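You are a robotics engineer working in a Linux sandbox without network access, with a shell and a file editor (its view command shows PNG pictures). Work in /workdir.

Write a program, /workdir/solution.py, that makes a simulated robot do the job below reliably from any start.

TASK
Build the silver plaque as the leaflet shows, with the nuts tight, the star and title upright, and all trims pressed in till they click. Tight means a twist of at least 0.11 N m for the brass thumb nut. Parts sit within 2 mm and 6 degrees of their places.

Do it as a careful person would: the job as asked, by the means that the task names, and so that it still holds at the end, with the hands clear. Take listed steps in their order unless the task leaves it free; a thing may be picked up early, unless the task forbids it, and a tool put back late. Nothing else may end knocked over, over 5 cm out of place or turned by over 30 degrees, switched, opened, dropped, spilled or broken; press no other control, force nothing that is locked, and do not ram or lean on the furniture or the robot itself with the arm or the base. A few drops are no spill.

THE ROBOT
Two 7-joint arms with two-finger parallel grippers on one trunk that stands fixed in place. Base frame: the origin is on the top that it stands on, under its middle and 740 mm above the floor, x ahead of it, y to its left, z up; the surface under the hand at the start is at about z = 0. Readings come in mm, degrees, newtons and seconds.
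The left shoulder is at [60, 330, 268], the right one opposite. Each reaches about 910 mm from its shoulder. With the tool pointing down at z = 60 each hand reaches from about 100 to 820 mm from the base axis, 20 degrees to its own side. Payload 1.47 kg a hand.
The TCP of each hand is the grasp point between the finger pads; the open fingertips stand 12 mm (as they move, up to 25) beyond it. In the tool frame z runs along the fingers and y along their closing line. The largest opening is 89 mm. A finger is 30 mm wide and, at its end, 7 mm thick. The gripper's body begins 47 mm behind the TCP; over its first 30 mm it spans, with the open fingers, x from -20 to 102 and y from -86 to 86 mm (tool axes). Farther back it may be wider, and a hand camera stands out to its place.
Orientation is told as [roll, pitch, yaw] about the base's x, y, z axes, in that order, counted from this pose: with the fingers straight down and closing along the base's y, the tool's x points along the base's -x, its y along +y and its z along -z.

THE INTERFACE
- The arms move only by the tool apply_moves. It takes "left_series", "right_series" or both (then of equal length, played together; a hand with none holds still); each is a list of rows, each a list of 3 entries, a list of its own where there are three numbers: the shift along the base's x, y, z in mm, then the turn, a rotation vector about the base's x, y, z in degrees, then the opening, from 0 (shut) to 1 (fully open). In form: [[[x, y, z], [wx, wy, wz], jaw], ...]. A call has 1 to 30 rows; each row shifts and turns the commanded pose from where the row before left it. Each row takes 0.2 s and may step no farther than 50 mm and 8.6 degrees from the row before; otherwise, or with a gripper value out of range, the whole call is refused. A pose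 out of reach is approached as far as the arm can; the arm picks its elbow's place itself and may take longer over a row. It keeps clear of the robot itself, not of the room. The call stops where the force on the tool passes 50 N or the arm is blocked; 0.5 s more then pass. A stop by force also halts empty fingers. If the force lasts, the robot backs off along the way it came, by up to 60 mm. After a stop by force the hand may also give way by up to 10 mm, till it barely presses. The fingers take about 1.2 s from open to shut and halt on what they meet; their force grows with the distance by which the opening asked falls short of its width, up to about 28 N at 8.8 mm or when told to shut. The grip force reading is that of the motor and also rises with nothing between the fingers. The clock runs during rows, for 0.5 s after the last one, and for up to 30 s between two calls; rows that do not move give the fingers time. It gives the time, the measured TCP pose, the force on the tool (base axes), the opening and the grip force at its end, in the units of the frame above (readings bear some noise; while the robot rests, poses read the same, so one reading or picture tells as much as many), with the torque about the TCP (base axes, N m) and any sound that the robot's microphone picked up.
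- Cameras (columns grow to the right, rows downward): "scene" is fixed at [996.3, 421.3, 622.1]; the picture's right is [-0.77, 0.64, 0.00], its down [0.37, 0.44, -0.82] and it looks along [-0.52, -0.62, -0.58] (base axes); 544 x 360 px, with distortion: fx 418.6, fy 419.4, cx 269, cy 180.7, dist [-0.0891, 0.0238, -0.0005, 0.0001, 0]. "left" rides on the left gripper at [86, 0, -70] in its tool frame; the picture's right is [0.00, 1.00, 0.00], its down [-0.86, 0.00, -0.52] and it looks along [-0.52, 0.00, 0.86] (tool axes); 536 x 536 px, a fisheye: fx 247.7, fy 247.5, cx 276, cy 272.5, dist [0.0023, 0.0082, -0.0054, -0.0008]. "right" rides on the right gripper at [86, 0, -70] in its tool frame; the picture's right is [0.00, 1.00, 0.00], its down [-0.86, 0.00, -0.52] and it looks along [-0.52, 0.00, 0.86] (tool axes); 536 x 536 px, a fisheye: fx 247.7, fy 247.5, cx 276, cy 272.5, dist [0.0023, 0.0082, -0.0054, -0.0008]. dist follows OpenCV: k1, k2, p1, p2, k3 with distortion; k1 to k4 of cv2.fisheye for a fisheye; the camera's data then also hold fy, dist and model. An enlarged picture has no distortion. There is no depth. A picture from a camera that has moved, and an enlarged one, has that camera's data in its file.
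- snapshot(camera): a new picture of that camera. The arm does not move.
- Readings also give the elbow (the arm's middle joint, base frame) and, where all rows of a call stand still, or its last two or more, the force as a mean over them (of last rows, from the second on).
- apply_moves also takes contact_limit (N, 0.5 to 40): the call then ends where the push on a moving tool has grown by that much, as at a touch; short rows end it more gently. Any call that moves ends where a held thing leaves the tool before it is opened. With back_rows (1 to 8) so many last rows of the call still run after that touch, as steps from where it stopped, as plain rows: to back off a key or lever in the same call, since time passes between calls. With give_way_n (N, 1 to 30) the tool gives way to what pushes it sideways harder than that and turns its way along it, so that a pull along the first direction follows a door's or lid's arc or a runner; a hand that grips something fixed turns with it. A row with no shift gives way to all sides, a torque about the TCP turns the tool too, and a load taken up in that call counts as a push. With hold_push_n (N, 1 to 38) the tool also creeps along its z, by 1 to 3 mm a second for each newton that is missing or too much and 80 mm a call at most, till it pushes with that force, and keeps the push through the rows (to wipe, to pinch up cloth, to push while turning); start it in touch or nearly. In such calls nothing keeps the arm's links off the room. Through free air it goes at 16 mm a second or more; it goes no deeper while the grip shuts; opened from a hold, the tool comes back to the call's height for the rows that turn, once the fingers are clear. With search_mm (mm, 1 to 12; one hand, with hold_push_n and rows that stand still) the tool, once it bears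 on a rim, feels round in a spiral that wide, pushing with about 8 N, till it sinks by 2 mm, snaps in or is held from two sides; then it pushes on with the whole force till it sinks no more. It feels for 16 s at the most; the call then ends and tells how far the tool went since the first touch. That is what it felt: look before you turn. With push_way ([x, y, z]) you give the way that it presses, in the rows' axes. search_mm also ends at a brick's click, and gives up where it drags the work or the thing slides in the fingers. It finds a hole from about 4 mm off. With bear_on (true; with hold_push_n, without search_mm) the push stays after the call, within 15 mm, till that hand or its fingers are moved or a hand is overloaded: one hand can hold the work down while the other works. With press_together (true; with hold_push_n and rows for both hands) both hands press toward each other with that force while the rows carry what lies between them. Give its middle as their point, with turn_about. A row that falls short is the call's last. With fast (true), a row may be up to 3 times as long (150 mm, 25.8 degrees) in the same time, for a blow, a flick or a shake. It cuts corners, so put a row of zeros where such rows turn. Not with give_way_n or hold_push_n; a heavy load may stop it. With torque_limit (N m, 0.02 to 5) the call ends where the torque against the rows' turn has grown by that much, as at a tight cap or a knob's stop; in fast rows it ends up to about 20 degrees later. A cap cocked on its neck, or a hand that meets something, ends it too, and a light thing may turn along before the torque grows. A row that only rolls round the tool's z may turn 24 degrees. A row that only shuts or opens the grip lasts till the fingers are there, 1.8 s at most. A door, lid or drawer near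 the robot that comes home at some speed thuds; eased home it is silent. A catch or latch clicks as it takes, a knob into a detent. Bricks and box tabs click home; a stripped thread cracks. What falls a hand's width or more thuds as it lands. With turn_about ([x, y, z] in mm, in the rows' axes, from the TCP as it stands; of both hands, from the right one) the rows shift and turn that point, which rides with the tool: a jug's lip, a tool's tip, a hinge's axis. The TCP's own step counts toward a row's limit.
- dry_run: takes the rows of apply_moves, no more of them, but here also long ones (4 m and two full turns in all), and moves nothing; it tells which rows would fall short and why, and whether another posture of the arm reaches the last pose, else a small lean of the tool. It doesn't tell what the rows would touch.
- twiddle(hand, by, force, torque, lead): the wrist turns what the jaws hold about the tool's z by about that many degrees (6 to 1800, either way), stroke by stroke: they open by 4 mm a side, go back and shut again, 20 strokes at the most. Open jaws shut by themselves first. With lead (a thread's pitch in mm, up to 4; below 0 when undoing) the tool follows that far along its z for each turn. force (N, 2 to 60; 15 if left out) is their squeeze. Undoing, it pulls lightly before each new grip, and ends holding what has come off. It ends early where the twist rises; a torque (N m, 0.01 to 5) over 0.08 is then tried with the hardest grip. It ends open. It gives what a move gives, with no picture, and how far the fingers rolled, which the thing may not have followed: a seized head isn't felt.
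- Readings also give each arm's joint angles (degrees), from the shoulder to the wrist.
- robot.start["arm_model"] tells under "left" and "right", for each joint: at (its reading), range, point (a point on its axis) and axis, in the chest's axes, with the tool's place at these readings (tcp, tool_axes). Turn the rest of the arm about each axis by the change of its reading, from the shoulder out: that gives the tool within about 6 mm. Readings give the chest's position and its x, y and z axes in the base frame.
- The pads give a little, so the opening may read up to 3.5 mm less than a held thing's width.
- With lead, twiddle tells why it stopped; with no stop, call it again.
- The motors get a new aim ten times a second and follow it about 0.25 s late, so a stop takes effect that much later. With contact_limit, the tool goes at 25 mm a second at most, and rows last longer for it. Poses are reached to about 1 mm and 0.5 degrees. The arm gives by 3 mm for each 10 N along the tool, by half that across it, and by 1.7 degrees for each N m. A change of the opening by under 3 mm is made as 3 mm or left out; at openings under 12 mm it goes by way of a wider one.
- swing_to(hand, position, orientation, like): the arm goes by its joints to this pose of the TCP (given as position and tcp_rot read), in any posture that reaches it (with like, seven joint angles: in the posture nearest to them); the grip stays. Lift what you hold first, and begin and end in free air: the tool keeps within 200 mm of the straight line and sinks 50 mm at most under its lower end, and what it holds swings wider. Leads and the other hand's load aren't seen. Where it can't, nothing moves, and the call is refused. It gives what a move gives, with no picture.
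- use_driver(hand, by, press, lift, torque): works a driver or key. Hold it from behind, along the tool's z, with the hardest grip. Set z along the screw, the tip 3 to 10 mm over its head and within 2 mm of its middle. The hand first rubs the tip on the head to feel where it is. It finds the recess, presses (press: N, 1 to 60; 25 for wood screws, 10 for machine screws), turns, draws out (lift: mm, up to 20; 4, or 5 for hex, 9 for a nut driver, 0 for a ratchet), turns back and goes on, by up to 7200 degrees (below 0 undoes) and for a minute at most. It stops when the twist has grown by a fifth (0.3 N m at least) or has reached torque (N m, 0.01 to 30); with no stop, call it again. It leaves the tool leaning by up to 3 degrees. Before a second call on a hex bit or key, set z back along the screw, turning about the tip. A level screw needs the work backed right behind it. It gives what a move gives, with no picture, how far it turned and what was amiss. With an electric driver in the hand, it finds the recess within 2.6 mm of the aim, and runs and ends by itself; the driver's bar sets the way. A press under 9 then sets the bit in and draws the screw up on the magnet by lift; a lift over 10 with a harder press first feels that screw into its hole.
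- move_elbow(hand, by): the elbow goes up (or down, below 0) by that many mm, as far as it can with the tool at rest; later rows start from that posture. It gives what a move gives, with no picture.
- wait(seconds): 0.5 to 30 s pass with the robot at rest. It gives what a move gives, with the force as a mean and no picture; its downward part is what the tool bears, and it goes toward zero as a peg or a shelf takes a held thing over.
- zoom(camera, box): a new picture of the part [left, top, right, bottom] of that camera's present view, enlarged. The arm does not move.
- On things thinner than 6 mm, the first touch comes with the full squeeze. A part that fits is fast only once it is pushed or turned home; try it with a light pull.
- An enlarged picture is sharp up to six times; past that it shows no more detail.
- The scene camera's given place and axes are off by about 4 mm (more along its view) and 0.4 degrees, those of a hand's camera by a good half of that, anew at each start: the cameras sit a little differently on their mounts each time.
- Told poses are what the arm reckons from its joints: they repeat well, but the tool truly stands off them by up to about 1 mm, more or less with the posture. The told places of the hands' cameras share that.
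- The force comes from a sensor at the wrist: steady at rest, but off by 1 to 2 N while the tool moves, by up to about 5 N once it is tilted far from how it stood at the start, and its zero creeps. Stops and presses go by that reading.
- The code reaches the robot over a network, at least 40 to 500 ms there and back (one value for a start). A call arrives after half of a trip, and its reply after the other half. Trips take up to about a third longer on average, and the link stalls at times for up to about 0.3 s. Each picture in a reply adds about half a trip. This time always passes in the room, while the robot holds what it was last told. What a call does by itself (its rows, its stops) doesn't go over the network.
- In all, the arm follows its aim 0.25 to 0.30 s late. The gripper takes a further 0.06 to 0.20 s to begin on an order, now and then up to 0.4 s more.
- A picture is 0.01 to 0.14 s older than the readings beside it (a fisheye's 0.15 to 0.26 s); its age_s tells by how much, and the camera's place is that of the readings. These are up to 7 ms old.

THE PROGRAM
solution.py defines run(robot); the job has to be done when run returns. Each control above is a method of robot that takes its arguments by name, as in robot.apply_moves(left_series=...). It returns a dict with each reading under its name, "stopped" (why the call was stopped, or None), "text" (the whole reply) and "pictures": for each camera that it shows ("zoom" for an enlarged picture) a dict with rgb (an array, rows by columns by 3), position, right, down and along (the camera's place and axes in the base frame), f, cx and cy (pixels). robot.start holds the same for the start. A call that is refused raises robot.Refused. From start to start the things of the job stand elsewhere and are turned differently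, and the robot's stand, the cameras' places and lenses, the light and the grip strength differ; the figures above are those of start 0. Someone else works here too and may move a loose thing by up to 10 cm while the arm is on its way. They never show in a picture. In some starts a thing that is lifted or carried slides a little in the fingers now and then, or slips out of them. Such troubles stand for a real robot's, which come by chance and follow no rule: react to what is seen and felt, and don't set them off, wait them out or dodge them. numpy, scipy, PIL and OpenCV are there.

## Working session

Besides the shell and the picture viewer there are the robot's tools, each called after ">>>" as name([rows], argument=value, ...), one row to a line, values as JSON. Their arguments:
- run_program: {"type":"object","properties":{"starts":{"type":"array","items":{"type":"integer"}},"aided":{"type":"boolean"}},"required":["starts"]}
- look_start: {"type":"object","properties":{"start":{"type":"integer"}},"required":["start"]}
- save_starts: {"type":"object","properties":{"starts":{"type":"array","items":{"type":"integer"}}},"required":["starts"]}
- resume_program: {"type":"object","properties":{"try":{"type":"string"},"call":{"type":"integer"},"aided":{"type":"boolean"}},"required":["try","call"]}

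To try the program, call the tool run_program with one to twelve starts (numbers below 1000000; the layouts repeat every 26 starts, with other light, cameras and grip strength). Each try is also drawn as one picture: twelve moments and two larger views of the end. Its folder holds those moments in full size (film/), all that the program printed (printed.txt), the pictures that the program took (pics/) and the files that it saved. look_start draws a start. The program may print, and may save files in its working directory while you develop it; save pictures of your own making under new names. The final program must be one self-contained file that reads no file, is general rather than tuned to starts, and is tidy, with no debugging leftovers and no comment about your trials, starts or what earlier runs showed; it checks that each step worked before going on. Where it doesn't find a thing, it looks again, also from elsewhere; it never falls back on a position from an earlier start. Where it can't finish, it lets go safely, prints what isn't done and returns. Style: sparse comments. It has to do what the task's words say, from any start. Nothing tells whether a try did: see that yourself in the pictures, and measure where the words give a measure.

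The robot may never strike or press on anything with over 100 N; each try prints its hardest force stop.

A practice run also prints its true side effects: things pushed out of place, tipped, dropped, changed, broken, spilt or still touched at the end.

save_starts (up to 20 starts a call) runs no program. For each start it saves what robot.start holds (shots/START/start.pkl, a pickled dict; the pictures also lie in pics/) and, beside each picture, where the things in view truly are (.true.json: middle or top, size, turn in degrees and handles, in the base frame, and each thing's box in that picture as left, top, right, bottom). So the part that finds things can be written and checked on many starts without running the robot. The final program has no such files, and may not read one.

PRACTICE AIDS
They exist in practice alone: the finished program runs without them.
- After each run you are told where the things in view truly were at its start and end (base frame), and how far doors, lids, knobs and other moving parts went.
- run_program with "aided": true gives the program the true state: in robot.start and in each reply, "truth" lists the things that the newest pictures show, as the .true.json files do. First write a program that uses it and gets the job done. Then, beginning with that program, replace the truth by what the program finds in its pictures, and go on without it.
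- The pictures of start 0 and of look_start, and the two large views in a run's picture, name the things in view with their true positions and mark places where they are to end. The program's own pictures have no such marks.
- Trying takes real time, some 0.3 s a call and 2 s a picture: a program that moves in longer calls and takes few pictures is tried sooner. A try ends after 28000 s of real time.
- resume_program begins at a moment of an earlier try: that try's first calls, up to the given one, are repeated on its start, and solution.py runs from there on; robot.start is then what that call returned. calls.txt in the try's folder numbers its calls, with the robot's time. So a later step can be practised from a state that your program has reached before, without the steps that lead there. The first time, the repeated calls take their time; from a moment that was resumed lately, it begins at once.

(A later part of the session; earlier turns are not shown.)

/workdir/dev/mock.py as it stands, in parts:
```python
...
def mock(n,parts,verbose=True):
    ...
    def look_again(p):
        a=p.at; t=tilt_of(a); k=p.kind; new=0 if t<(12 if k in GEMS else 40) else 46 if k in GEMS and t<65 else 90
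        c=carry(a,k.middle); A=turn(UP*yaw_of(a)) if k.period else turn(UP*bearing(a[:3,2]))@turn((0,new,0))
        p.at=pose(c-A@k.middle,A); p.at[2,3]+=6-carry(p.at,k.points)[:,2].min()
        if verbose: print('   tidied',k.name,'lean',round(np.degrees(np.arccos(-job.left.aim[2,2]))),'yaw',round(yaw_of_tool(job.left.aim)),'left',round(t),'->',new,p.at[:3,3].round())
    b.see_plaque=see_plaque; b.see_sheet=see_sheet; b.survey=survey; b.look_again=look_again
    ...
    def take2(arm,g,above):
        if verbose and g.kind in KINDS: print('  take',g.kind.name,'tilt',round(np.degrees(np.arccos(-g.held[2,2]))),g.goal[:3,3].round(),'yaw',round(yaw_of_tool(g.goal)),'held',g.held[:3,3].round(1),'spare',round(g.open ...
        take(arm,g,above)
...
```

```bash
cd /workdir; sed -i 's/np.arccos(-g.held\[2,2\])/np.arccos(np.clip(-g.held[2,2],-1,1))/; s/np.arccos(-job.left.aim\[2,2\])/np.arccos(np.clip(-job.left.aim[2,2],-1,1))/' dev/mock.py; export OMP_NUM_THREADS=1; (timeout 550 python3 dev/mock.py 9 2 > /tmp/m9.txt 2>&1 &  timeout 550 python3 dev/mock.py 17 23 > /tmp/m17.txt 2>&1; wait); cat /tmp/m9.txt /tmp/m17.txt | cut -c1-170 | head -120
```

```text
  take blue gem tilt 180 [446. 151.  27.] yaw -165 held [-11.    0.   15.3] spare 5 score -9.8   tidied blue gem lean 65 yaw 124 left 115 -> 90 [487. 205.  13.]
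  take blue gem tilt 90 [493. 195.  34.] yaw 124 held [-11.6   0.   20.9] spare 9 score 1.1   tidied blue gem lean 44 yaw 124 left 46 -> 46 [503. 203.  11.]
  take blue gem tilt 46 [508. 195.  36.] yaw 124 held [-10.    0.   24.8] spare 9 score 6.9   tidied blue gem lean 46 yaw 124 left 0 -> 0 [520. 200.  10.]
  take blue gem tilt 180 [420. 202.  37.] yaw 150 held [-11.    0.   19.6] spare 9 score -13.1   tidied blue gem lean 65 yaw 124 left 115 -> 90 [487. 222.  13.]
  take blue gem tilt 90 [493. 212.  34.] yaw 124 held [-11.6   0.   20.9] spare 9 score -0.1   tidied blue gem lean 44 yaw 124 left 46 -> 46 [488. 220.  11.]
  take blue gem tilt 46 [493. 212.  36.] yaw 124 held [-10.    0.   24.8] spare 9 score 5.7   tidied blue gem lean 46 yaw 124 left 0 -> 0 [490. 217.  10.]
  take nut tilt 26 [335. 206.  31.] yaw 171 held [14.1  0.  27.3] spare 9 score 6.6   tidied nut lean 26 yaw 165 left 0 -> 0 [385. 336.   6.]
  take collar tilt 0 [533. 314.  33.] yaw 150 held [ 0.   0.  26.8] spare 9 score 11.7   place yaw 93 room 4.9
  take collar tilt 0 [540. 231.  33.] yaw 150 held [ 0.   0.  26.8] spare 9 score 11.7   place yaw 93 room 4.9
  take collar tilt 0 [596. 361.  33.] yaw 165 held [ 0.   0.  26.8] spare 9 score 11.7   place yaw 88 room 4.9
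  take collar tilt 0 [403. 221.  33.] yaw 120 held [ 0.   0.  26.8] spare 9 score 11.7   place yaw 93 room 4.9
  take nut tilt 0 [388. 186.  35.] yaw 135 held [ 0.  0. 28.] spare 9 score 11.7   place yaw -112 room 6.0
  take nut tilt 0 [337. 343.  29.] yaw -180 held [ 5.  0. 28.] spare 9 score 9.9   place yaw -107 room 5.9
  take nut tilt 0 [534. 158.  29.] yaw 90 held [-5.  0. 28.] spare 9 score 9.4   place yaw -97 room 5.9
  take nut tilt 0 [385. 336.  34.] yaw 149 held [ 0.  0. 28.] spare 9 score 11.7   place yaw -107 room 6.1
  take title tilt 1 [493. 394.  38.] yaw -129 held [ 0.1 -0.  26.6] spare 9 score 11.6   place yaw -87 room 7.5
  take red gem tilt 0 [586. 274.  37.] yaw 150 held [ 7.   0.  26.5] spare 9 score 11.3   place yaw -177 room 4.5
  take blue gem tilt 0 [520. 200.  37.] yaw 138 held [ 0.   0.  26.5] spare 9 score 7.2   tidied blue gem lean 0 yaw 145 left 0 -> 0 [520. 200.  10.]
  take blue gem tilt 0 [490. 217.  37.] yaw 138 held [ 0.   0.  26.5] spare 9 score 7.2   tidied blue gem lean 0 yaw 145 left 0 -> 0 [490. 217.  10.]
  take blue gem tilt 0 [520. 200.  37.] yaw 143 held [ 0.   0.  26.5] spare 9 score 7.2   tidied blue gem lean 0 yaw 145 left 0 -> 0 [520. 200.  10.]
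  take blue gem tilt 0 [490. 217.  37.] yaw 143 held [ 0.   0.  26.5] spare 9 score 7.2   tidied blue gem lean 0 yaw 145 left 0 -> 0 [490. 217.  10.]
  take blue gem tilt 0 [520. 200.  37.] yaw 143 held [ 0.   0.  26.5] spare 9 score 7.2   tidied blue gem lean 0 yaw 145 left 0 -> 0 [520. 200.  10.]
  take blue gem tilt 0 [490. 217.  37.] yaw 143 held [ 0.   0.  26.5] spare 9 score 7.2   tidied blue gem lean 0 yaw 145 left 0 -> 0 [490. 217.  10.]
blue gem: the blue gem lies where it cannot be gripped
  take blue gem tilt 0 [520. 200.  37.] yaw 143 held [ 0.   0.  26.5] spare 9 score 7.2   tidied blue gem lean 0 yaw 145 left 0 -> 0 [520. 200.  10.]
  take blue gem tilt 0 [490. 217.  37.] yaw 143 held [ 0.   0.  26.5] spare 9 score 7.2   tidied blue gem lean 0 yaw 145 left 0 -> 0 [490. 217.  10.]
  take blue gem tilt 0 [520. 200.  37.] yaw 143 held [ 0.   0.  26.5] spare 9 score 7.2   tidied blue gem lean 0 yaw 145 left 0 -> 0 [520. 200.  10.]
  take blue gem tilt 0 [490. 217.  37.] yaw 143 held [ 0.   0.  26.5] spare 9 score 7.2   tidied blue gem lean 0 yaw 145 left 0 -> 0 [490. 217.  10.]
  take blue gem tilt 0 [520. 200.  37.] yaw 143 held [ 0.   0.  26.5] spare 9 score 7.2   tidied blue gem lean 0 yaw 145 left 0 -> 0 [520. 200.  10.]
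  take blue gem tilt 0 [490. 217.  37.] yaw 143 held [ 0.   0.  26.5] spare 9 score 7.2   tidied blue gem lean 0 yaw 145 left 0 -> 0 [490. 217.  10.]
blue gem: the blue gem lies where it cannot be gripped
  take blue gem tilt 0 [520. 200.  37.] yaw 143 held [ 0.   0.  26.5] spare 9 score 7.2   tidied blue gem lean 0 yaw 145 left 0 -> 0 [520. 200.  10.]
  take blue gem tilt 0 [490. 217.  37.] yaw 143 held [ 0.   0.  26.5] spare 9 score 7.2   tidied blue gem lean 0 yaw 145 left 0 -> 0 [490. 217.  10.]
  take blue gem tilt 0 [520. 200.  37.] yaw 143 held [ 0.   0.  26.5] spare 9 score 7.2   tidied blue gem lean 0 yaw 145 left 0 -> 0 [520. 200.  10.]
  take blue gem tilt 0 [490. 217.  37.] yaw 143 held [ 0.   0.  26.5] spare 9 score 7.2   tidied blue gem lean 0 yaw 145 left 0 -> 0 [490. 217.  10.]
  take blue gem tilt 0 [520. 200.  37.] yaw 143 held [ 0.   0.  26.5] spare 9 score 7.2   tidied blue gem lean 0 yaw 145 left 0 -> 0 [520. 200.  10.]
  take blue gem tilt 0 [490. 217.  37.] yaw 143 held [ 0.   0.  26.5] spare 9 score 7.2   tidied blue gem lean 0 yaw 145 left 0 -> 0 [490. 217.  10.]
blue gem: the blue gem lies where it cannot be gripped
  take blue gem tilt 0 [520. 200.  37.] yaw 143 held [ 0.   0.  26.5] spare 9 score 7.2   tidied blue gem lean 0 yaw 145 left 0 -> 0 [520. 200.  10.]
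  take blue gem tilt 0 [490. 217.  37.] yaw 143 held [ 0.   0.  26.5] spare 9 score 7.2   tidied blue gem lean 0 yaw 145 left 0 -> 0 [490. 217.  10.]
  take blue gem tilt 0 [520. 200.  37.] yaw 143 held [ 0.   0.  26.5] spare 9 score 7.2   tidied blue gem lean 0 yaw 145 left 0 -> 0 [520. 200.  10.]
  take blue gem tilt 0 [490. 217.  37.] yaw 143 held [ 0.   0.  26.5] spare 9 score 7.2   tidied blue gem lean 0 yaw 145 left 0 -> 0 [490. 217.  10.]
  take blue gem tilt 0 [520. 200.  37.] yaw 143 held [ 0.   0.  26.5] spare 9 score 7.2   tidied blue gem lean 0 yaw 145 left 0 -> 0 [520. 200.  10.]
  take blue gem tilt 0 [490. 217.  37.] yaw 143 held [ 0.   0.  26.5] spare 9 score 7.2   tidied blue gem lean 0 yaw 145 left 0 -> 0 [490. 217.  10.]
blue gem: the blue gem lies where it cannot be gripped
  take blue gem tilt 0 [520. 200.  37.] yaw 143 held [ 0.   0.  26.5] spare 9 score 7.2   tidied blue gem lean 0 yaw 145 left 0 -> 0 [520. 200.  10.]
  take blue gem tilt 0 [490. 217.  37.] yaw 143 held [ 0.   0.  26.5] spare 9 score 7.2   tidied blue gem lean 0 yaw 145 left 0 -> 0 [490. 217.  10.]
  take blue gem tilt 0 [520. 200.  37.] yaw 143 held [ 0.   0.  26.5] spare 9 score 7.2   tidied blue gem lean 0 yaw 145 left 0 -> 0 [520. 200.  10.]
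  take blue gem tilt 0 [490. 217.  37.] yaw 143 held [ 0.   0.  26.5] spare 9 score 7.2   tidied blue gem lean 0 yaw 145 left 0 -> 0 [490. 217.  10.]
  take blue gem tilt 0 [520. 200.  37.] yaw 143 held [ 0.   0.  26.5] spare 9 score 7.2   tidied blue gem lean 0 yaw 145 left 0 -> 0 [520. 200.  10.]
  take blue gem tilt 0 [490. 217.  37.] yaw 143 held [ 0.   0.  26.5] spare 9 score 7.2   tidied blue gem lean 0 yaw 145 left 0 -> 0 [490. 217.  10.]
blue gem: the blue gem lies where it cannot be gripped
FAILED blue gem
layout 9 robot s 1378 calls 693 cpu 249
  take star tilt 12 [345.  94.  31.] yaw 156 held [ 1.4  2.1 26.6] spare 9 score 6.4   tidied star lean 10 yaw 145 left 1 -> 0 [385. 168.   6.]
  take blue gem tilt 180 [496.  82.  32.] yaw 120 held [-11.   -0.   15.3] spare 9 score -7.7   tidied blue gem lean 65 yaw 124 left 115 -> 90 [562. 105.  13.]
  take blue gem tilt 90 [568.  95.  34.] yaw 124 held [-11.6  -0.   20.9] spare 9 score 1.1   tidied blue gem lean 44 yaw 124 left 46 -> 46 [563. 103.  11.]
  take blue gem tilt 46 [568.  95.  36.] yaw 124 held [-10.   -0.   24.8] spare 9 score 6.9   tidied blue gem lean 46 yaw 124 left 0 -> 0 [565. 100.  10.]
  take collar tilt 32 [615.  63.  31.] yaw 132 held [-14.1   0.   25.9] spare 9 score 6.6   tidied collar lean 32 yaw 125 left 0 -> 0 [550. 134.   6.]
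  take title tilt 36 [408. 318.  28.] yaw -104 held [-14.3   0.   23.4] spare 9 score 5.9   tidied title lean 36 yaw 124 left 0 -> 0 [505. 219.  11.]
  take collar tilt 0 [561.  39.  27.] yaw 120 held [ 0.   0.  26.8] spare 9 score 11.7   place yaw 93 room 5.0
  take collar tilt 0 [522. 110.  33.] yaw 135 held [ 0.   0.  26.8] spare 9 score 11.7   place yaw 88 room 4.9
  take collar tilt 0 [532. 258.  33.] yaw 90 held [ 0.   0.  26.8] spare 9 score 11.7   place yaw 93 room 5.0
  take collar tilt 0 [550. 134.  33.] yaw 136 held [ 0.   0.  26.8] spare 9 score 11.7   place yaw 88 room 4.9
  take nut tilt 0 [585. 169.  34.] yaw 135 held [ 0.  0. 28.] spare 9 score 11.7   place yaw -132 room 6.0
  take nut tilt 0 [484. 157.  34.] yaw -180 held [ 0.  0. 28.] spare 9 score 11.7   place yaw -127 room 5.9
  take nut tilt 0 [344. 279.  33.] yaw 150 held [ 0.   0.  32.3] spare 9 score 8.3   place yaw -117 room 25.0
  take nut tilt 0 [434.  65.  32.] yaw 75 held [ 0.   0.  32.3] spare 9 score 8.0   place yaw -122 room 25.0
  take title tilt 0 [505. 219.  37.] yaw -146 held [ 0.   0.  26.6] spare 9 score 11.6   place yaw 83 room 8.0
  take red gem tilt 0 [390. 230.  37.] yaw 135 held [-7.   0.  26.5] spare 9 score 11.3   place yaw -2 room 3.2
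  take blue gem tilt 0 [398. 116.  37.] yaw 120 held [ 0.   0.  26.5] spare 9 score 7.2   tidied blue gem lean 0 yaw 125 left 0 -> 0 [400. 117.  10.]
  take blue gem tilt 0 [565. 100.  37.] yaw 134 held [ 0.   0.  26.5] spare 9 score 7.2   tidied blue gem lean 0 yaw 125 left 0 -> 0 [565. 100.  10.]
  take blue gem tilt 0 [400. 117.  37.] yaw 127 held [ 0.   0.  26.5] spare 9 score 7.2   tidied blue gem lean 0 yaw 125 left 0 -> 0 [400. 117.  10.]
  take blue gem tilt 0 [565. 100.  37.] yaw 127 held [ 0.   0.  26.5] spare 9 score 7.2   tidied blue gem lean 0 yaw 125 left 0 -> 0 [565. 100.  10.]
  take blue gem tilt 0 [400. 117.  37.] yaw 127 held [ 0.   0.  26.5] spare 9 score 7.2   tidied blue gem lean 0 yaw 125 left 0 -> 0 [400. 117.  10.]
  take blue gem tilt 0 [565. 100.  37.] yaw 127 held [ 0.   0.  26.5] spare 9 score 7.2   tidied blue gem lean 0 yaw 125 left 0 -> 0 [565. 100.  10.]
blue gem: the blue gem lies where it cannot be gripped
  take blue gem tilt 0 [400. 117.  37.] yaw 127 held [ 0.   0.  26.5] spare 9 score 7.2   tidied blue gem lean 0 yaw 125 left 0 -> 0 [400. 117.  10.]
  take blue gem tilt 0 [565. 100.  37.] yaw 127 held [ 0.   0.  26.5] spare 9 score 7.2   tidied blue gem lean 0 yaw 125 left 0 -> 0 [565. 100.  10.]
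  take blue gem tilt 0 [400. 117.  37.] yaw 127 held [ 0.   0.  26.5] spare 9 score 7.2   tidied blue gem lean 0 yaw 125 left 0 -> 0 [400. 117.  10.]
  take blue gem tilt 0 [565. 100.  37.] yaw 127 held [ 0.   0.  26.5] spare 9 score 7.2   tidied blue gem lean 0 yaw 125 left 0 -> 0 [565. 100.  10.]
  take blue gem tilt 0 [400. 117.  37.] yaw 127 held [ 0.   0.  26.5] spare 9 score 7.2   tidied blue gem lean 0 yaw 125 left 0 -> 0 [400. 117.  10.]
  take blue gem tilt 0 [565. 100.  37.] yaw 127 held [ 0.   0.  26.5] spare 9 score 7.2   tidied blue gem lean 0 yaw 125 left 0 -> 0 [565. 100.  10.]
blue gem: the blue gem lies where it cannot be gripped
  take blue gem tilt 0 [400. 117.  37.] yaw 127 held [ 0.   0.  26.5] spare 9 score 7.2   tidied blue gem lean 0 yaw 125 left 0 -> 0 [400. 117.  10.]
  take blue gem tilt 0 [565. 100.  37.] yaw 127 held [ 0.   0.  26.5] spare 9 score 7.2   tidied blue gem lean 0 yaw 125 left 0 -> 0 [565. 100.  10.]
  take blue gem tilt 0 [400. 117.  37.] yaw 127 held [ 0.   0.  26.5] spare 9 score 7.2   tidied blue gem lean 0 yaw 125 left 0 -> 0 [400. 117.  10.]
  take blue gem tilt 0 [565. 100.  37.] yaw 127 held [ 0.   0.  26.5] spare 9 score 7.2   tidied blue gem lean 0 yaw 125 left 0 -> 0 [565. 100.  10.]
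  take blue gem tilt 0 [400. 117.  37.] yaw 127 held [ 0.   0.  26.5] spare 9 score 7.2   tidied blue gem lean 0 yaw 125 left 0 -> 0 [400. 117.  10.]
  take blue gem tilt 0 [565. 100.  37.] yaw 127 held [ 0.   0.  26.5] spare 9 score 7.2   tidied blue gem lean 0 yaw 125 left 0 -> 0 [565. 100.  10.]
blue gem: the blue gem lies where it cannot be gripped
  take blue gem tilt 0 [400. 117.  37.] yaw 127 held [ 0.   0.  26.5] spare 9 score 7.2   tidied blue gem lean 0 yaw 125 left 0 -> 0 [400. 117.  10.]
  take blue gem tilt 0 [565. 100.  37.] yaw 127 held [ 0.   0.  26.5] spare 9 score 7.2   tidied blue gem lean 0 yaw 125 left 0 -> 0 [565. 100.  10.]
  take blue gem tilt 0 [400. 117.  37.] yaw 127 held [ 0.   0.  26.5] spare 9 score 7.2   tidied blue gem lean 0 yaw 125 left 0 -> 0 [400. 117.  10.]
  take blue gem tilt 0 [565. 100.  37.] yaw 127 held [ 0.   0.  26.5] spare 9 score 7.2   tidied blue gem lean 0 yaw 125 left 0 -> 0 [565. 100.  10.]
  take blue gem tilt 0 [400. 117.  37.] yaw 127 held [ 0.   0.  26.5] spare 9 score 7.2   tidied blue gem lean 0 yaw 125 left 0 -> 0 [400. 117.  10.]
  take blue gem tilt 0 [565. 100.  37.] yaw 127 held [ 0.   0.  26.5] spare 9 score 7.2   tidied blue gem lean 0 yaw 125 left 0 -> 0 [565. 100.  10.]
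blue gem: the blue gem lies where it cannot be gripped
  take blue gem tilt 0 [400. 117.  37.] yaw 127 held [ 0.   0.  26.5] spare 9 score 7.2   tidied blue gem lean 0 yaw 125 left 0 -> 0 [400. 117.  10.]
  take blue gem tilt 0 [565. 100.  37.] yaw 127 held [ 0.   0.  26.5] spare 9 score 7.2   tidied blue gem lean 0 yaw 125 left 0 -> 0 [565. 100.  10.]
  take blue gem tilt 0 [400. 117.  37.] yaw 127 held [ 0.   0.  26.5] spare 9 score 7.2   tidied blue gem lean 0 yaw 125 left 0 -> 0 [400. 117.  10.]
  take blue gem tilt 0 [565. 100.  37.] yaw 127 held [ 0.   0.  26.5] spare 9 score 7.2   tidied blue gem lean 0 yaw 125 left 0 -> 0 [565. 100.  10.]
  take blue gem tilt 0 [400. 117.  37.] yaw 127 held [ 0.   0.  26.5] spare 9 score 7.2   tidied blue gem lean 0 yaw 125 left 0 -> 0 [400. 117.  10.]
  take blue gem tilt 0 [565. 100.  37.] yaw 127 held [ 0.   0.  26.5] spare 9 score 7.2   tidied blue gem lean 0 yaw 125 left 0 -> 0 [565. 100.  10.]
blue gem: the blue gem lies where it cannot be gripped
FAILED blue gem
layout 2 robot s 1363 calls 683 cpu 158
  take collar tilt 23 [552.  55.  29.] yaw 82 held [-13.3   0.   26.3] spare 9 score 5.3   tidied collar lean 23 yaw 85 left 0 -> 0 [550. 100.   6.]
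  take nut tilt 26 [625. 113.  30.] yaw -174 held [-14.1   0.   27.3] spare 9 score 6.6   tidied nut lean 26 yaw -155 left 0 -> 0 [535. 134.   6.]
  take star tilt 10 [330. 207.  30.] yaw -167 held [12.3 -2.1 26.7] spare 9 score 6.0   tidied star lean 10 yaw -175 left 0 -> 0 [385. 100.   6.]
  take collar tilt 0 [397. 257.  32.] yaw 150 held [ 0.   0.  26.8] spare 9 score 11.7   place yaw 94 room 4.9
  take collar tilt 0 [413. 149.  32.] yaw 165 held [ 0.   0.  26.8] spare 9 score 11.7   place yaw 89 room 4.9
  take collar tilt 0 [622. 253.  27.] yaw -180 held [-7.   0.  26.8] spare 9 score 9.4   place yaw 94 room 4.9
  take collar tilt 0 [550. 100.  33.] yaw 131 held [ 0.   0.  26.8] spare 9 score 11.7   place yaw 89 room 4.9
  take nut tilt 0 [565. 159.  33.] yaw 165 held [ 0.  0. 28.] spare 9 score 11.7   place yaw -111 room 6.0
  take nut tilt 0 [461.  58.  28.] yaw 90 held [-5.  0. 28.] spare 9 score 9.0   place yaw -116 room 5.9
  take nut tilt 0 [622. 180.  28.] yaw -180 held [-5.  0. 28.] spare 9 score 8.9   place yaw -126 room 5.9
  take nut tilt 0 [535. 134.  34.] yaw 129 held [ 0.  0. 28.] spare 9 score 11.7   place yaw -116 room 5.9
  take title tilt 0 [554. 277.  36.] yaw 117 held [-0.  -0.  26.6] spare 9 score 11.7   place yaw 94 room 7.7
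  take red gem tilt 0 [386. 193.  36.] yaw 135 held [ 7.   0.  26.5] spare 9 score 11.3   place yaw 9 room 3.2
```

```bash
cd /workdir; ls; wc -l src/*.py; cat build.sh
```

```text
__pycache__
build.sh
dev
mont.py
pics
runs
shots
solution.py
src
start0
v
   85 src/a_geometry.py
  245 src/b_vision.py
  110 src/c_parts.py
  256 src/d_finding.py
  222 src/e_arm.py
  102 src/f_planning.py
  218 src/g_bench.py
  479 src/h_job.py
 1717 total
#!/bin/bash
# usage: build.sh [dev entry files...]
cd /workdir; cat src/*.py "$@" > solution.py; cat src/*.py > dev/sol.py; python3 -m py_compile solution.py && wc -l solution.py
```

```bash
cd /workdir; cat src/a_geometry.py src/b_vision.py src/c_parts.py
```

```text
"""Builds the silver plaque: cards, mirror, collars, nuts, title, gems and star."""
import copy
import functools
import itertools

import cv2
import numpy as np
from scipy.spatial.transform import Rotation

# Lengths are in mm, angles in degrees, poses are 4 x 4 matrices in the base frame.
UP = np.array([0.0, 0.0, 1.0])
FINGERS_DOWN = np.diag([-1.0, 1.0, -1.0])


def turn(vector):
    return Rotation.from_rotvec(np.asarray(vector, float), degrees=True).as_matrix()


def turn_of(axes):
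    return Rotation.from_matrix(axes).as_rotvec(degrees=True)


def pose(place=(0, 0, 0), axes=None):
    out = np.eye(4)
    out[:3, 3] = place
    if axes is not None:
        out[:3, :3] = axes
    return out


def flat(x, y, z, yaw=0.0):
    return pose((x, y, z), turn(UP * yaw))


def inverse(a):
    return pose(-a[:3, :3].T @ a[:3, 3], a[:3, :3].T)


def carry(a, points):
    return np.asarray(points, float) @ a[:3, :3].T + a[:3, 3]


def shifted(a, by):
    return pose(a[:3, 3] + by, a[:3, :3])


def wrap(angle, period=360.0):
    return (angle + period / 2) % period - period / 2


def yaw_of(axes):
    q = Rotation.from_matrix(axes[:3, :3]).as_quat()
    return wrap(2 * np.degrees(np.arctan2(q[2], q[3])))


def tilt_of(a):
    return np.degrees(np.arccos(np.clip(a[2, 2], -1, 1)))


def bearing(vector):
    return np.degrees(np.arctan2(vector[1], vector[0]))


def heading(angle):
    return np.array([np.cos(np.radians(angle)), np.sin(np.radians(angle)), 0.0])


def norm(vector):
    return np.linalg.norm(vector, axis=-1)


def apart(a, b):
    return norm(a[:2, 3] - b[:2, 3])


def tool_axes(yaw, lean=0.0):
    """Fingers down; a positive lean lifts the camera's side."""
    return turn(UP * yaw) @ FINGERS_DOWN @ turn((0, lean, 0))


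def tip_reach(gap):
    return np.interp(gap, (0, 12, 18, 30, 45, 65, 89), (24.3, 24.9, 25.0, 24.6, 23.3, 19.9, 12.0))


CAMERA = pose((86, 0, -70), turn((0, -31.25, 0)) @ turn((0, 0, 90)))


class Mount:
    """How far a camera sits off its told place, in the camera's own frame."""

    def __init__(self):
        self.fix = np.eye(4)
        self.white = np.ones(3, np.float32)


class View:
    def __init__(self, picture, mount):
        self.rgb = np.asarray(picture["rgb"], np.float32)
        self.lens = {key: picture.get(key) for key in ("f", "fy", "cx", "cy", "dist", "model")}
        axes = np.column_stack([picture[key] for key in ("right", "down", "along")])
        self.told = pose(picture["position"], Rotation.from_matrix(axes).as_matrix())
        self.mount = mount
        self.hidden = self.tool = None
        self.blurs = {}

    @property
    def pose(self):
        return self.told @ self.mount.fix

    @property
    def place(self):
        return self.pose[:3, 3]

    def riding(self):
        """The same view, with the tool's frame in place of the base's."""
        out = copy.copy(self)
        out.told = CAMERA
        return out

    def project(self, points, camera=None):
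        return through_lens(self.lens, carry(inverse(self.pose if camera is None else camera), points))

    def scale(self, points):
        """Pixels per mm at these points."""
        seen = carry(inverse(self.pose), points)
        depth = norm(seen) if self.lens["model"] == "fisheye" else seen[..., 2]
        return self.lens["f"] / np.maximum(depth, 1.0)

    def sample(self, pixels, image=None):
        grid = pixels.astype(np.float32).reshape(len(pixels), -1, 2)
        image = self.rgb if image is None else image
        out = cv2.remap(image, grid[..., 0], grid[..., 1], cv2.INTER_LINEAR, borderMode=cv2.BORDER_REPLICATE)
        return out.reshape(pixels.shape[:-1] + image.shape[2:])

    def blurred(self, radius):
        radius = max(0.7, round(2 * radius) / 2)
        if radius not in self.blurs:
            self.blurs[radius] = cv2.GaussianBlur(self.rgb, (0, 0), radius)
        return self.blurs[radius]

    def hide(self, boxes):
        """Marks what lies behind these convex bodies as not seen."""
        if self.hidden is None:
            self.hidden = np.zeros(self.rgb.shape[:2], np.uint8)
        for corners in boxes:
            points = np.concatenate([(corners + k * (corners[:, None] - corners)).reshape(-1, 3) for k in (0.25, 0.5)])
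            ahead = carry(inverse(self.pose), points)[:, 2] > 8
            if ahead.any():
                rim = cv2.convexHull(self.project(points[ahead]).clip(-1e4, 1e4).round().astype(np.int32))
                cv2.fillConvexPoly(self.hidden, rim, 255)

    def shows(self, pixels, margin=2):
        rows, columns = self.rgb.shape[:2]
        inside = (pixels >= margin).all(-1) & (pixels <= (columns - 1 - margin, rows - 1 - margin)).all(-1)
        if self.hidden is not None:
            inside &= self.sample(pixels, self.hidden) == 0
        return inside


def through_lens(lens, seen):
    f, k = np.array([lens["f"], lens["fy"] or lens["f"]]), lens["dist"]
    centre = np.array([lens["cx"], lens["cy"]])
    if lens["model"] == "fisheye":
        radius = np.maximum(norm(seen[..., :2]), 1e-9)
        angle = np.arctan2(radius, seen[..., 2])
        bent = angle * np.polyval([k[3], k[2], k[1], k[0], 1], angle ** 2)
        return centre + f * seen[..., :2] * (bent / radius)[..., None]
    plane = seen[..., :2] / np.maximum(seen[..., 2:], 1e-3)
    if k is not None:
        plane = plane * np.polyval([k[4], k[1], k[0], 1], np.minimum((plane ** 2).sum(-1), 1.5))[..., None]
    return centre + f * plane


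def along_loop(corners, spacing, margin=0.0):
    """Points and unit tangents spread evenly round a closed polygon."""
    sides = np.roll(corners, -1, 0) - corners
    lengths = norm(sides)
    ends = np.cumsum(lengths)
    count = max(8, int(ends[-1] / spacing))
    run = (np.arange(count) + 0.5) * ends[-1] / count
    side = np.searchsorted(ends, run)
    left = ends[side] - run
    tangents = sides[side] / lengths[side, None]
    points = corners[side] + tangents * (lengths[side] - left)[:, None]
    keep = np.minimum(left, lengths[side] - left) >= np.minimum(margin, 0.3 * lengths[side])
    return points[keep], tangents[keep]


class Face:
    """A flat top face, given by loops that have the face on their left."""

    def __init__(self, loops, spacing=2.0):
        found = [along_loop(np.asarray(loop, float), spacing, 1.0) for loop in loops]
        self.points, self.tangents = (np.concatenate(part) for part in zip(*found))

    def contour(self, eye):
        return self.points, self.tangents


class Solid:
    """A union of convex pieces, each given by points, with level loops that show from above or from below."""

    def __init__(self, pieces, above=(), below=(), spacing=0.8):
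        self.pieces, self.spacing = [np.asarray(piece, float) for piece in pieces], spacing
        self.points = np.concatenate(self.pieces)
        self.rims = [(side, along_loop(loop[::side], spacing)) for side, loops in ((1, above), (-1, below))
                     for loop in loops]

    def contour(self, eye):
        sight = self.points.mean(0) - eye
        sight /= norm(sight)
        right = np.cross(sight, np.eye(3)[np.argmin(abs(sight))])
        right /= norm(right)
        axes = np.column_stack([right, np.cross(right, sight), sight])

        def plane(points):
            seen = (points - eye) @ axes
            return (100 * seen[:, :2] / seen[:, 2:]).astype(np.float32)

        loops = [piece[cv2.convexHull(plane(piece), returnPoints=False)[:, 0]] for piece in self.pieces]
        hulls = [plane(loop) for loop in loops]
        found = [rim for side, rim in self.rims if side * (eye[2] - rim[0][0, 2]) > 0.25 * norm(eye)]
        for loop in loops:
            points, tangents = along_loop(loop, self.spacing)
            keep, seen = np.ones(len(points), bool), plane(points)
            for other, hull in zip(loops, hulls):
                if other is not loop:
                    side, to = np.roll(hull, -1, 0) - hull, seen[:, None] - hull
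                    keep &= (side[:, 0] * to[..., 1] - side[:, 1] * to[..., 0] < -0.05 * norm(side)).any(1)
            found.append((points[keep], tangents[keep]))
        return tuple(np.concatenate(part) for part in zip(*found))


def first_edge(profile, steps):
    """Favours the first change of colour on the way out of a matt face."""
    change = norm(np.gradient(profile, axis=1))
    strayed = np.maximum.accumulate(norm(profile - profile[:, :2].mean(1, keepdims=True)), 1)
    before = np.pad(strayed, ((0, 0), (5, 0)))[:, :-5]
    return change, change * np.exp(-(before / 45) ** 2)


class Edges:
    """The edges that one view shows near a shape's contour."""

    def __init__(self, view, shape, at, reach, judge):
        self.view = view
        points, tangents = shape.contour(carry(inverse(at), view.place))
        pixels = view.project(carry(at, points))
        along = view.project(carry(at, points + 0.1 * tangents)) - pixels
        along /= np.maximum(norm(along), 1e-9)[:, None]
        outward = along[:, ::-1] * (-1, 1)
        scale = view.scale(carry(at, points))
        span = max(reach * np.median(scale), 4.0)
        steps = np.linspace(-span, span, 2 * min(int(span / 0.7), 20) + 1)
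        lines = pixels[:, None] + steps[:, None] * outward[:, None]
        width = min(0.25 * shape_spacing(points) * np.median(scale), 3.0)
        blurred = view.blurred(0.6 * (steps[1] - steps[0]))
        profile = sum(view.sample(lines + k * width * along[:, None], blurred) for k in (-1, 0, 1)) / 3
        change, liking = judge(profile, steps)
        peak = (change[:, 1:-1] >= change[:, :-2]) & (change[:, 1:-1] >= change[:, 2:])
        liking = liking[:, 1:-1] * peak * np.exp(-0.7 * (steps[1:-1] / span) ** 2)
        best, rows = liking.argmax(1) + 1, np.arange(len(points))
        low, top, high = (change[rows, best + k] for k in (-1, 0, 1))
        offset = steps[best] + (steps[1] - steps[0]) * 0.5 * (high - low) / np.maximum(2 * top - low - high, 1e-6)
        offset = np.clip(offset, -span, span)
        keep = view.shows(lines[:, [0, -1]]).all(1)
        self.share_shown = keep.mean()
        self.points, self.outward, self.scale = points[keep], outward[keep], scale[keep]
        self.found = (pixels + offset[:, None] * outward)[keep]
        self.weight = np.clip(liking.max(1) / 6, 0, 1)[keep]

    def miss(self, at, fix=None):
        camera = None if fix is None else self.view.told @ fix
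        return ((self.view.project(carry(at, self.points), camera) - self.found) * self.outward).sum(1) / self.scale


def shape_spacing(points):
    return np.median(norm(np.diff(points, axis=0)))


def nudged(a, step, middle=np.zeros(3)):
    axes = turn(step[3:]) @ a[:3, :3]
    return pose(carry(a, middle) + step[:3] - axes @ middle, axes)


def descend(misses, weight, step, loose, width):
    """Robust least squares on a step that is held near zero by the spreads in loose."""
    loose, step = np.asarray(loose, float), step.copy()
    free = np.flatnonzero(loose)
    for _ in range(4):
        miss = misses(step)
        slope = np.column_stack([(misses(step + 0.01 * np.eye(len(step))[k]) - miss) / 0.01 for k in free])
        trust = weight / (1 + (miss / width) ** 2) ** 2 / 0.5 ** 2
        system = slope.T @ (slope * trust[:, None]) + np.diag(loose[free] ** -2)
        step[free] -= np.linalg.solve(system, slope.T @ (trust * miss) + step[free] / loose[free] ** 2)
    return step


def fit(views, shape, guess, loose, reaches, judge=first_edge):
    """The pose near guess that lays the shape on the views' edges, and the share of it that agrees."""
    step, middle = np.zeros(6), UP * shape.points[:, 2].mean()
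    for reach in reaches:
        edges = [Edges(view, shape, nudged(guess, step, middle), reach, judge) for view in views]
        weight = np.concatenate([e.weight for e in edges])

        def misses(trial):
            at = nudged(guess, trial, middle)
            return np.concatenate([e.miss(at) for e in edges])

        if len(weight) < 12:
            return guess, 0.0
        step = descend(misses, weight, step, loose, 0.5 * reach)
    return nudged(guess, step, middle), float(np.mean(weight * np.exp(-(misses(step) / 0.5) ** 2)))


def calibrate(views, shape, guess, loose, reaches, judge=first_edge):
    """Fits the shape and the camera's mount together; the views must differ by rolls of the wrist."""
    mount = views[0].mount
    step, first = np.zeros(12), mount.fix
    for reach in reaches:
        edges = [Edges(view, shape, nudged(guess, step[:6]), reach, judge) for view in views]
        weight = np.concatenate([e.weight for e in edges])

        def misses(trial):
            at, fix = nudged(guess, trial[:6]), nudged(first, trial[6:])
            return np.concatenate([e.miss(at, fix) for e in edges])

        step = descend(misses, weight, step, (*loose, 2, 2, 2, 0.3, 0.3, 0.3), 0.5 * reach)
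        mount.fix = nudged(first, step[6:])
    return nudged(guess, step[:6]), float(np.mean(weight * np.exp(-(misses(step) / 0.5) ** 2)))


# Each part has its origin in the middle of the face that it sits on, and x toward the plaque's top end.
BOARD, SHEET, LAYER, POST_TOP, PIN_TOP, SHOULDER = 20.0, 5.0, 5.2, 62.5, 51.0, 45.0
TRAY, STRIP, CARD_REST = 6.0, 11.0, 14.0
CORNERS = [(57, 35), (57, -35), (-57, -35), (-57, 35)]
WINDOW_X, GEM_X, TITLE_X = 19.0, -24.0, -45.0


def oblong(length, width, z, bevel=0.0, x=0.0):
    a, b = length / 2, width / 2
    corners = [(a, b - bevel), (a - bevel, b), (bevel - a, b), (-a, b - bevel)] if bevel else [(a, b), (-a, b)]
    corners += [(-p, -q) for p, q in corners]
    return np.array([(x + p, q, z) for p, q in corners], float)


def ring(radius, z, sides=24, x=0.0, y=0.0):
    return np.array([radius * heading((k + 0.5) * 360 / sides) + (x, y, z) for k in range(sides)])


def rings(*sizes):
    return [ring(radius, z) for radius, z in sizes]


def star_outline(z):
    return np.array([(21.8, 10.6)[k % 2] * heading(36 * k) + UP * z for k in range(10)])


def star_solid(thickness):
    corners = star_outline(0)
    points = [np.vstack([corners[[k - 1, k, k + 1]], -0.3 * corners[k]]) for k in range(0, 10, 2)]
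    return Solid([np.vstack([point, point + UP * thickness]) for point in points],
                 [corners + UP * thickness], [corners, ring(2.7, 0)[::-1]])


class Sheet:
    """A flat part. The fingers close along its x, on a piece of that width whose middle lies at grip."""

    def __init__(self, name, colour, loops, width, grip, level):
        self.name, self.colour, self.loops, self.width, self.grip = name, colour, loops, width, grip
        self.face = Face(loops, 2.0 if len(loops) > 1 else 1.0)
        self.seat = flat(0 if len(loops) > 1 else WINDOW_X, 0, BOARD + LAYER * level)


def card(colour, window, level):
    hole = oblong(window, window, SHEET, 0.0 if colour == "brown" else window / 10, WINDOW_X)
    inner = WINDOW_X - window / 2
    return Sheet(f"{colour} card", colour, [oblong(134, 90, SHEET, 2.0), hole[::-1]], inner + 67, (inner - 67) / 2, level)


MIRROR = Sheet("mirror tile", "grey", [oblong(51.7, 51.7, 4.0, 1.5)], 51.7, 0.0, 0)
BROWN, BLACK, BLUE, RED, SILVER = (card(*sizes, level) for level, sizes in enumerate(
    (("brown", 54.5), ("black", 44.0), ("blue", 50.0), ("red", 56.0), ("silver", 63.0))))
SHEETS = [BROWN, MIRROR, BLACK, BLUE, RED, SILVER]
FRONT = SILVER.seat[2, 3] + SHEET

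BOARD_SOLID = Solid([np.concatenate([oblong(170 - inset, 126 - inset, z, 1.0) for inset, z in
                                     ((4, 0), (0, 2), (0, 17), (1.6, 19), (6, 20))])], spacing=2.5)
TRAY_LOOPS = [oblong(250, 220, TRAY, x=30), oblong(26, 210, STRIP)]
TRAY_FACE = Face(TRAY_LOOPS, 3.0)
POST_FACE = Face([ring(4.9, SHOULDER, x=WINDOW_X), ring(2.0, PIN_TOP, x=WINDOW_X)], 0.6)
BOARD_LOOPS = [oblong(170, 126, BOARD - 4)]
TITLE_BORDER = Face([oblong(14.5, 45.6, 8)], 1.0)


class Kind:
    """A kind of small part.

    period is the turn after which it looks the same, 0 if it is round; hold is the height at which it is gripped;
    ways lists the bearing, width and middle of each grip; foot is the pin or tab under it.
    """

    def __init__(self, name, colour, count, solid, outline, period, hold, ways, foot=None):
        self.name, self.colour, self.count, self.solid, self.outline = name, colour, count, solid, outline
        self.period, self.hold, self.ways, self.foot = period, hold, ways, foot
        self.points = solid.points if foot is None else np.vstack([solid.points, foot])
        self.height, self.depth = self.points[:, 2].max(), -self.points[:, 2].min()
        self.middle = UP * self.height / 2

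    def covers(self, at, point):
        outline = carry(at, self.outline)[:, :2].astype(np.float32)
        return cv2.pointPolygonTest(outline, (float(point[0]), float(point[1])), True) > -3.5


def round_ways(width):
    return [(angle, width, 0.0) for angle in range(0, 360, 15)]


COLLAR_SOLID = Solid([np.vstack(rings((7.9, 0), (7.9, 8)))], [ring(7.9, 8), ring(3.4, 8)[::-1]],
                     [ring(7.9, 0), ring(3.4, 0)[::-1]])
NUT_SOLID = Solid([np.vstack(rings((8.9, 0), (8.9, 11.8), (7, 14.1), (3.5, 15.6), (0.5, 16)))], [ring(8.8, 11.9)],
                  [ring(8.9, 0), ring(3.1, 0)[::-1]])
GEM_SOLID = Solid([np.vstack(rings((6.9, 0), (6.9, 8.2), (4.1, 11)))], rings((6.9, 8.2), (4.1, 11)), [ring(6.9, 0)])
TITLE_SOLID = Solid([np.vstack([oblong(17 - inset, 47.6 - inset, z, 0.5) for inset, z in
                                ((1, 0), (0, 0.5), (0, 7.5), (1, 8))])])
COLLAR = Kind("collar", "black", 4, COLLAR_SOLID, ring(7.5, 0), 0, 5.8, round_ways(15.6))
NUT = Kind("nut", "gold", 4, NUT_SOLID, ring(9, 0), 0, 7.0, round_ways(17.8))
RED_GEM, BLUE_GEM = (Kind(f"{colour} gem", colour, count, GEM_SOLID, ring(7, 0), 0, 5.6, round_ways(13.6),
                          np.vstack(rings((2.6, 0), (2.6, -4.5)))) for colour, count in (("red", 1), ("blue", 2)))
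TITLE = Kind("title", "gold", 1, TITLE_SOLID, oblong(18, 47, 0), 180, 5.6,
             [(angle, 47.6 if angle % 180 else 17.0, 0.0) for angle in range(0, 360, 90)],
             np.vstack([oblong(6.5, 30, z) for z in (0, -4.8)]))
STAR = Kind("star", "gold", 1, star_solid(10.7), star_outline(0), 72, 7.0,
            [(angle, 39.4, -2.1 if angle % 72 else 2.1) for angle in range(0, 360, 36)])
KINDS = [TITLE, STAR, NUT, RED_GEM, BLUE_GEM, COLLAR]
GEMS = (RED_GEM, BLUE_GEM)

NUT_LEAD, NUT_BASE = POST_TOP - 2.3, FRONT + COLLAR.height
TRIMS = [(TITLE, flat(TITLE_X, 0, FRONT)), (RED_GEM, flat(GEM_X, 0, FRONT)), (BLUE_GEM, flat(GEM_X, 22, FRONT)),
         (BLUE_GEM, flat(GEM_X, -22, FRONT)), (STAR, flat(WINDOW_X, 0, SHOULDER))]
```

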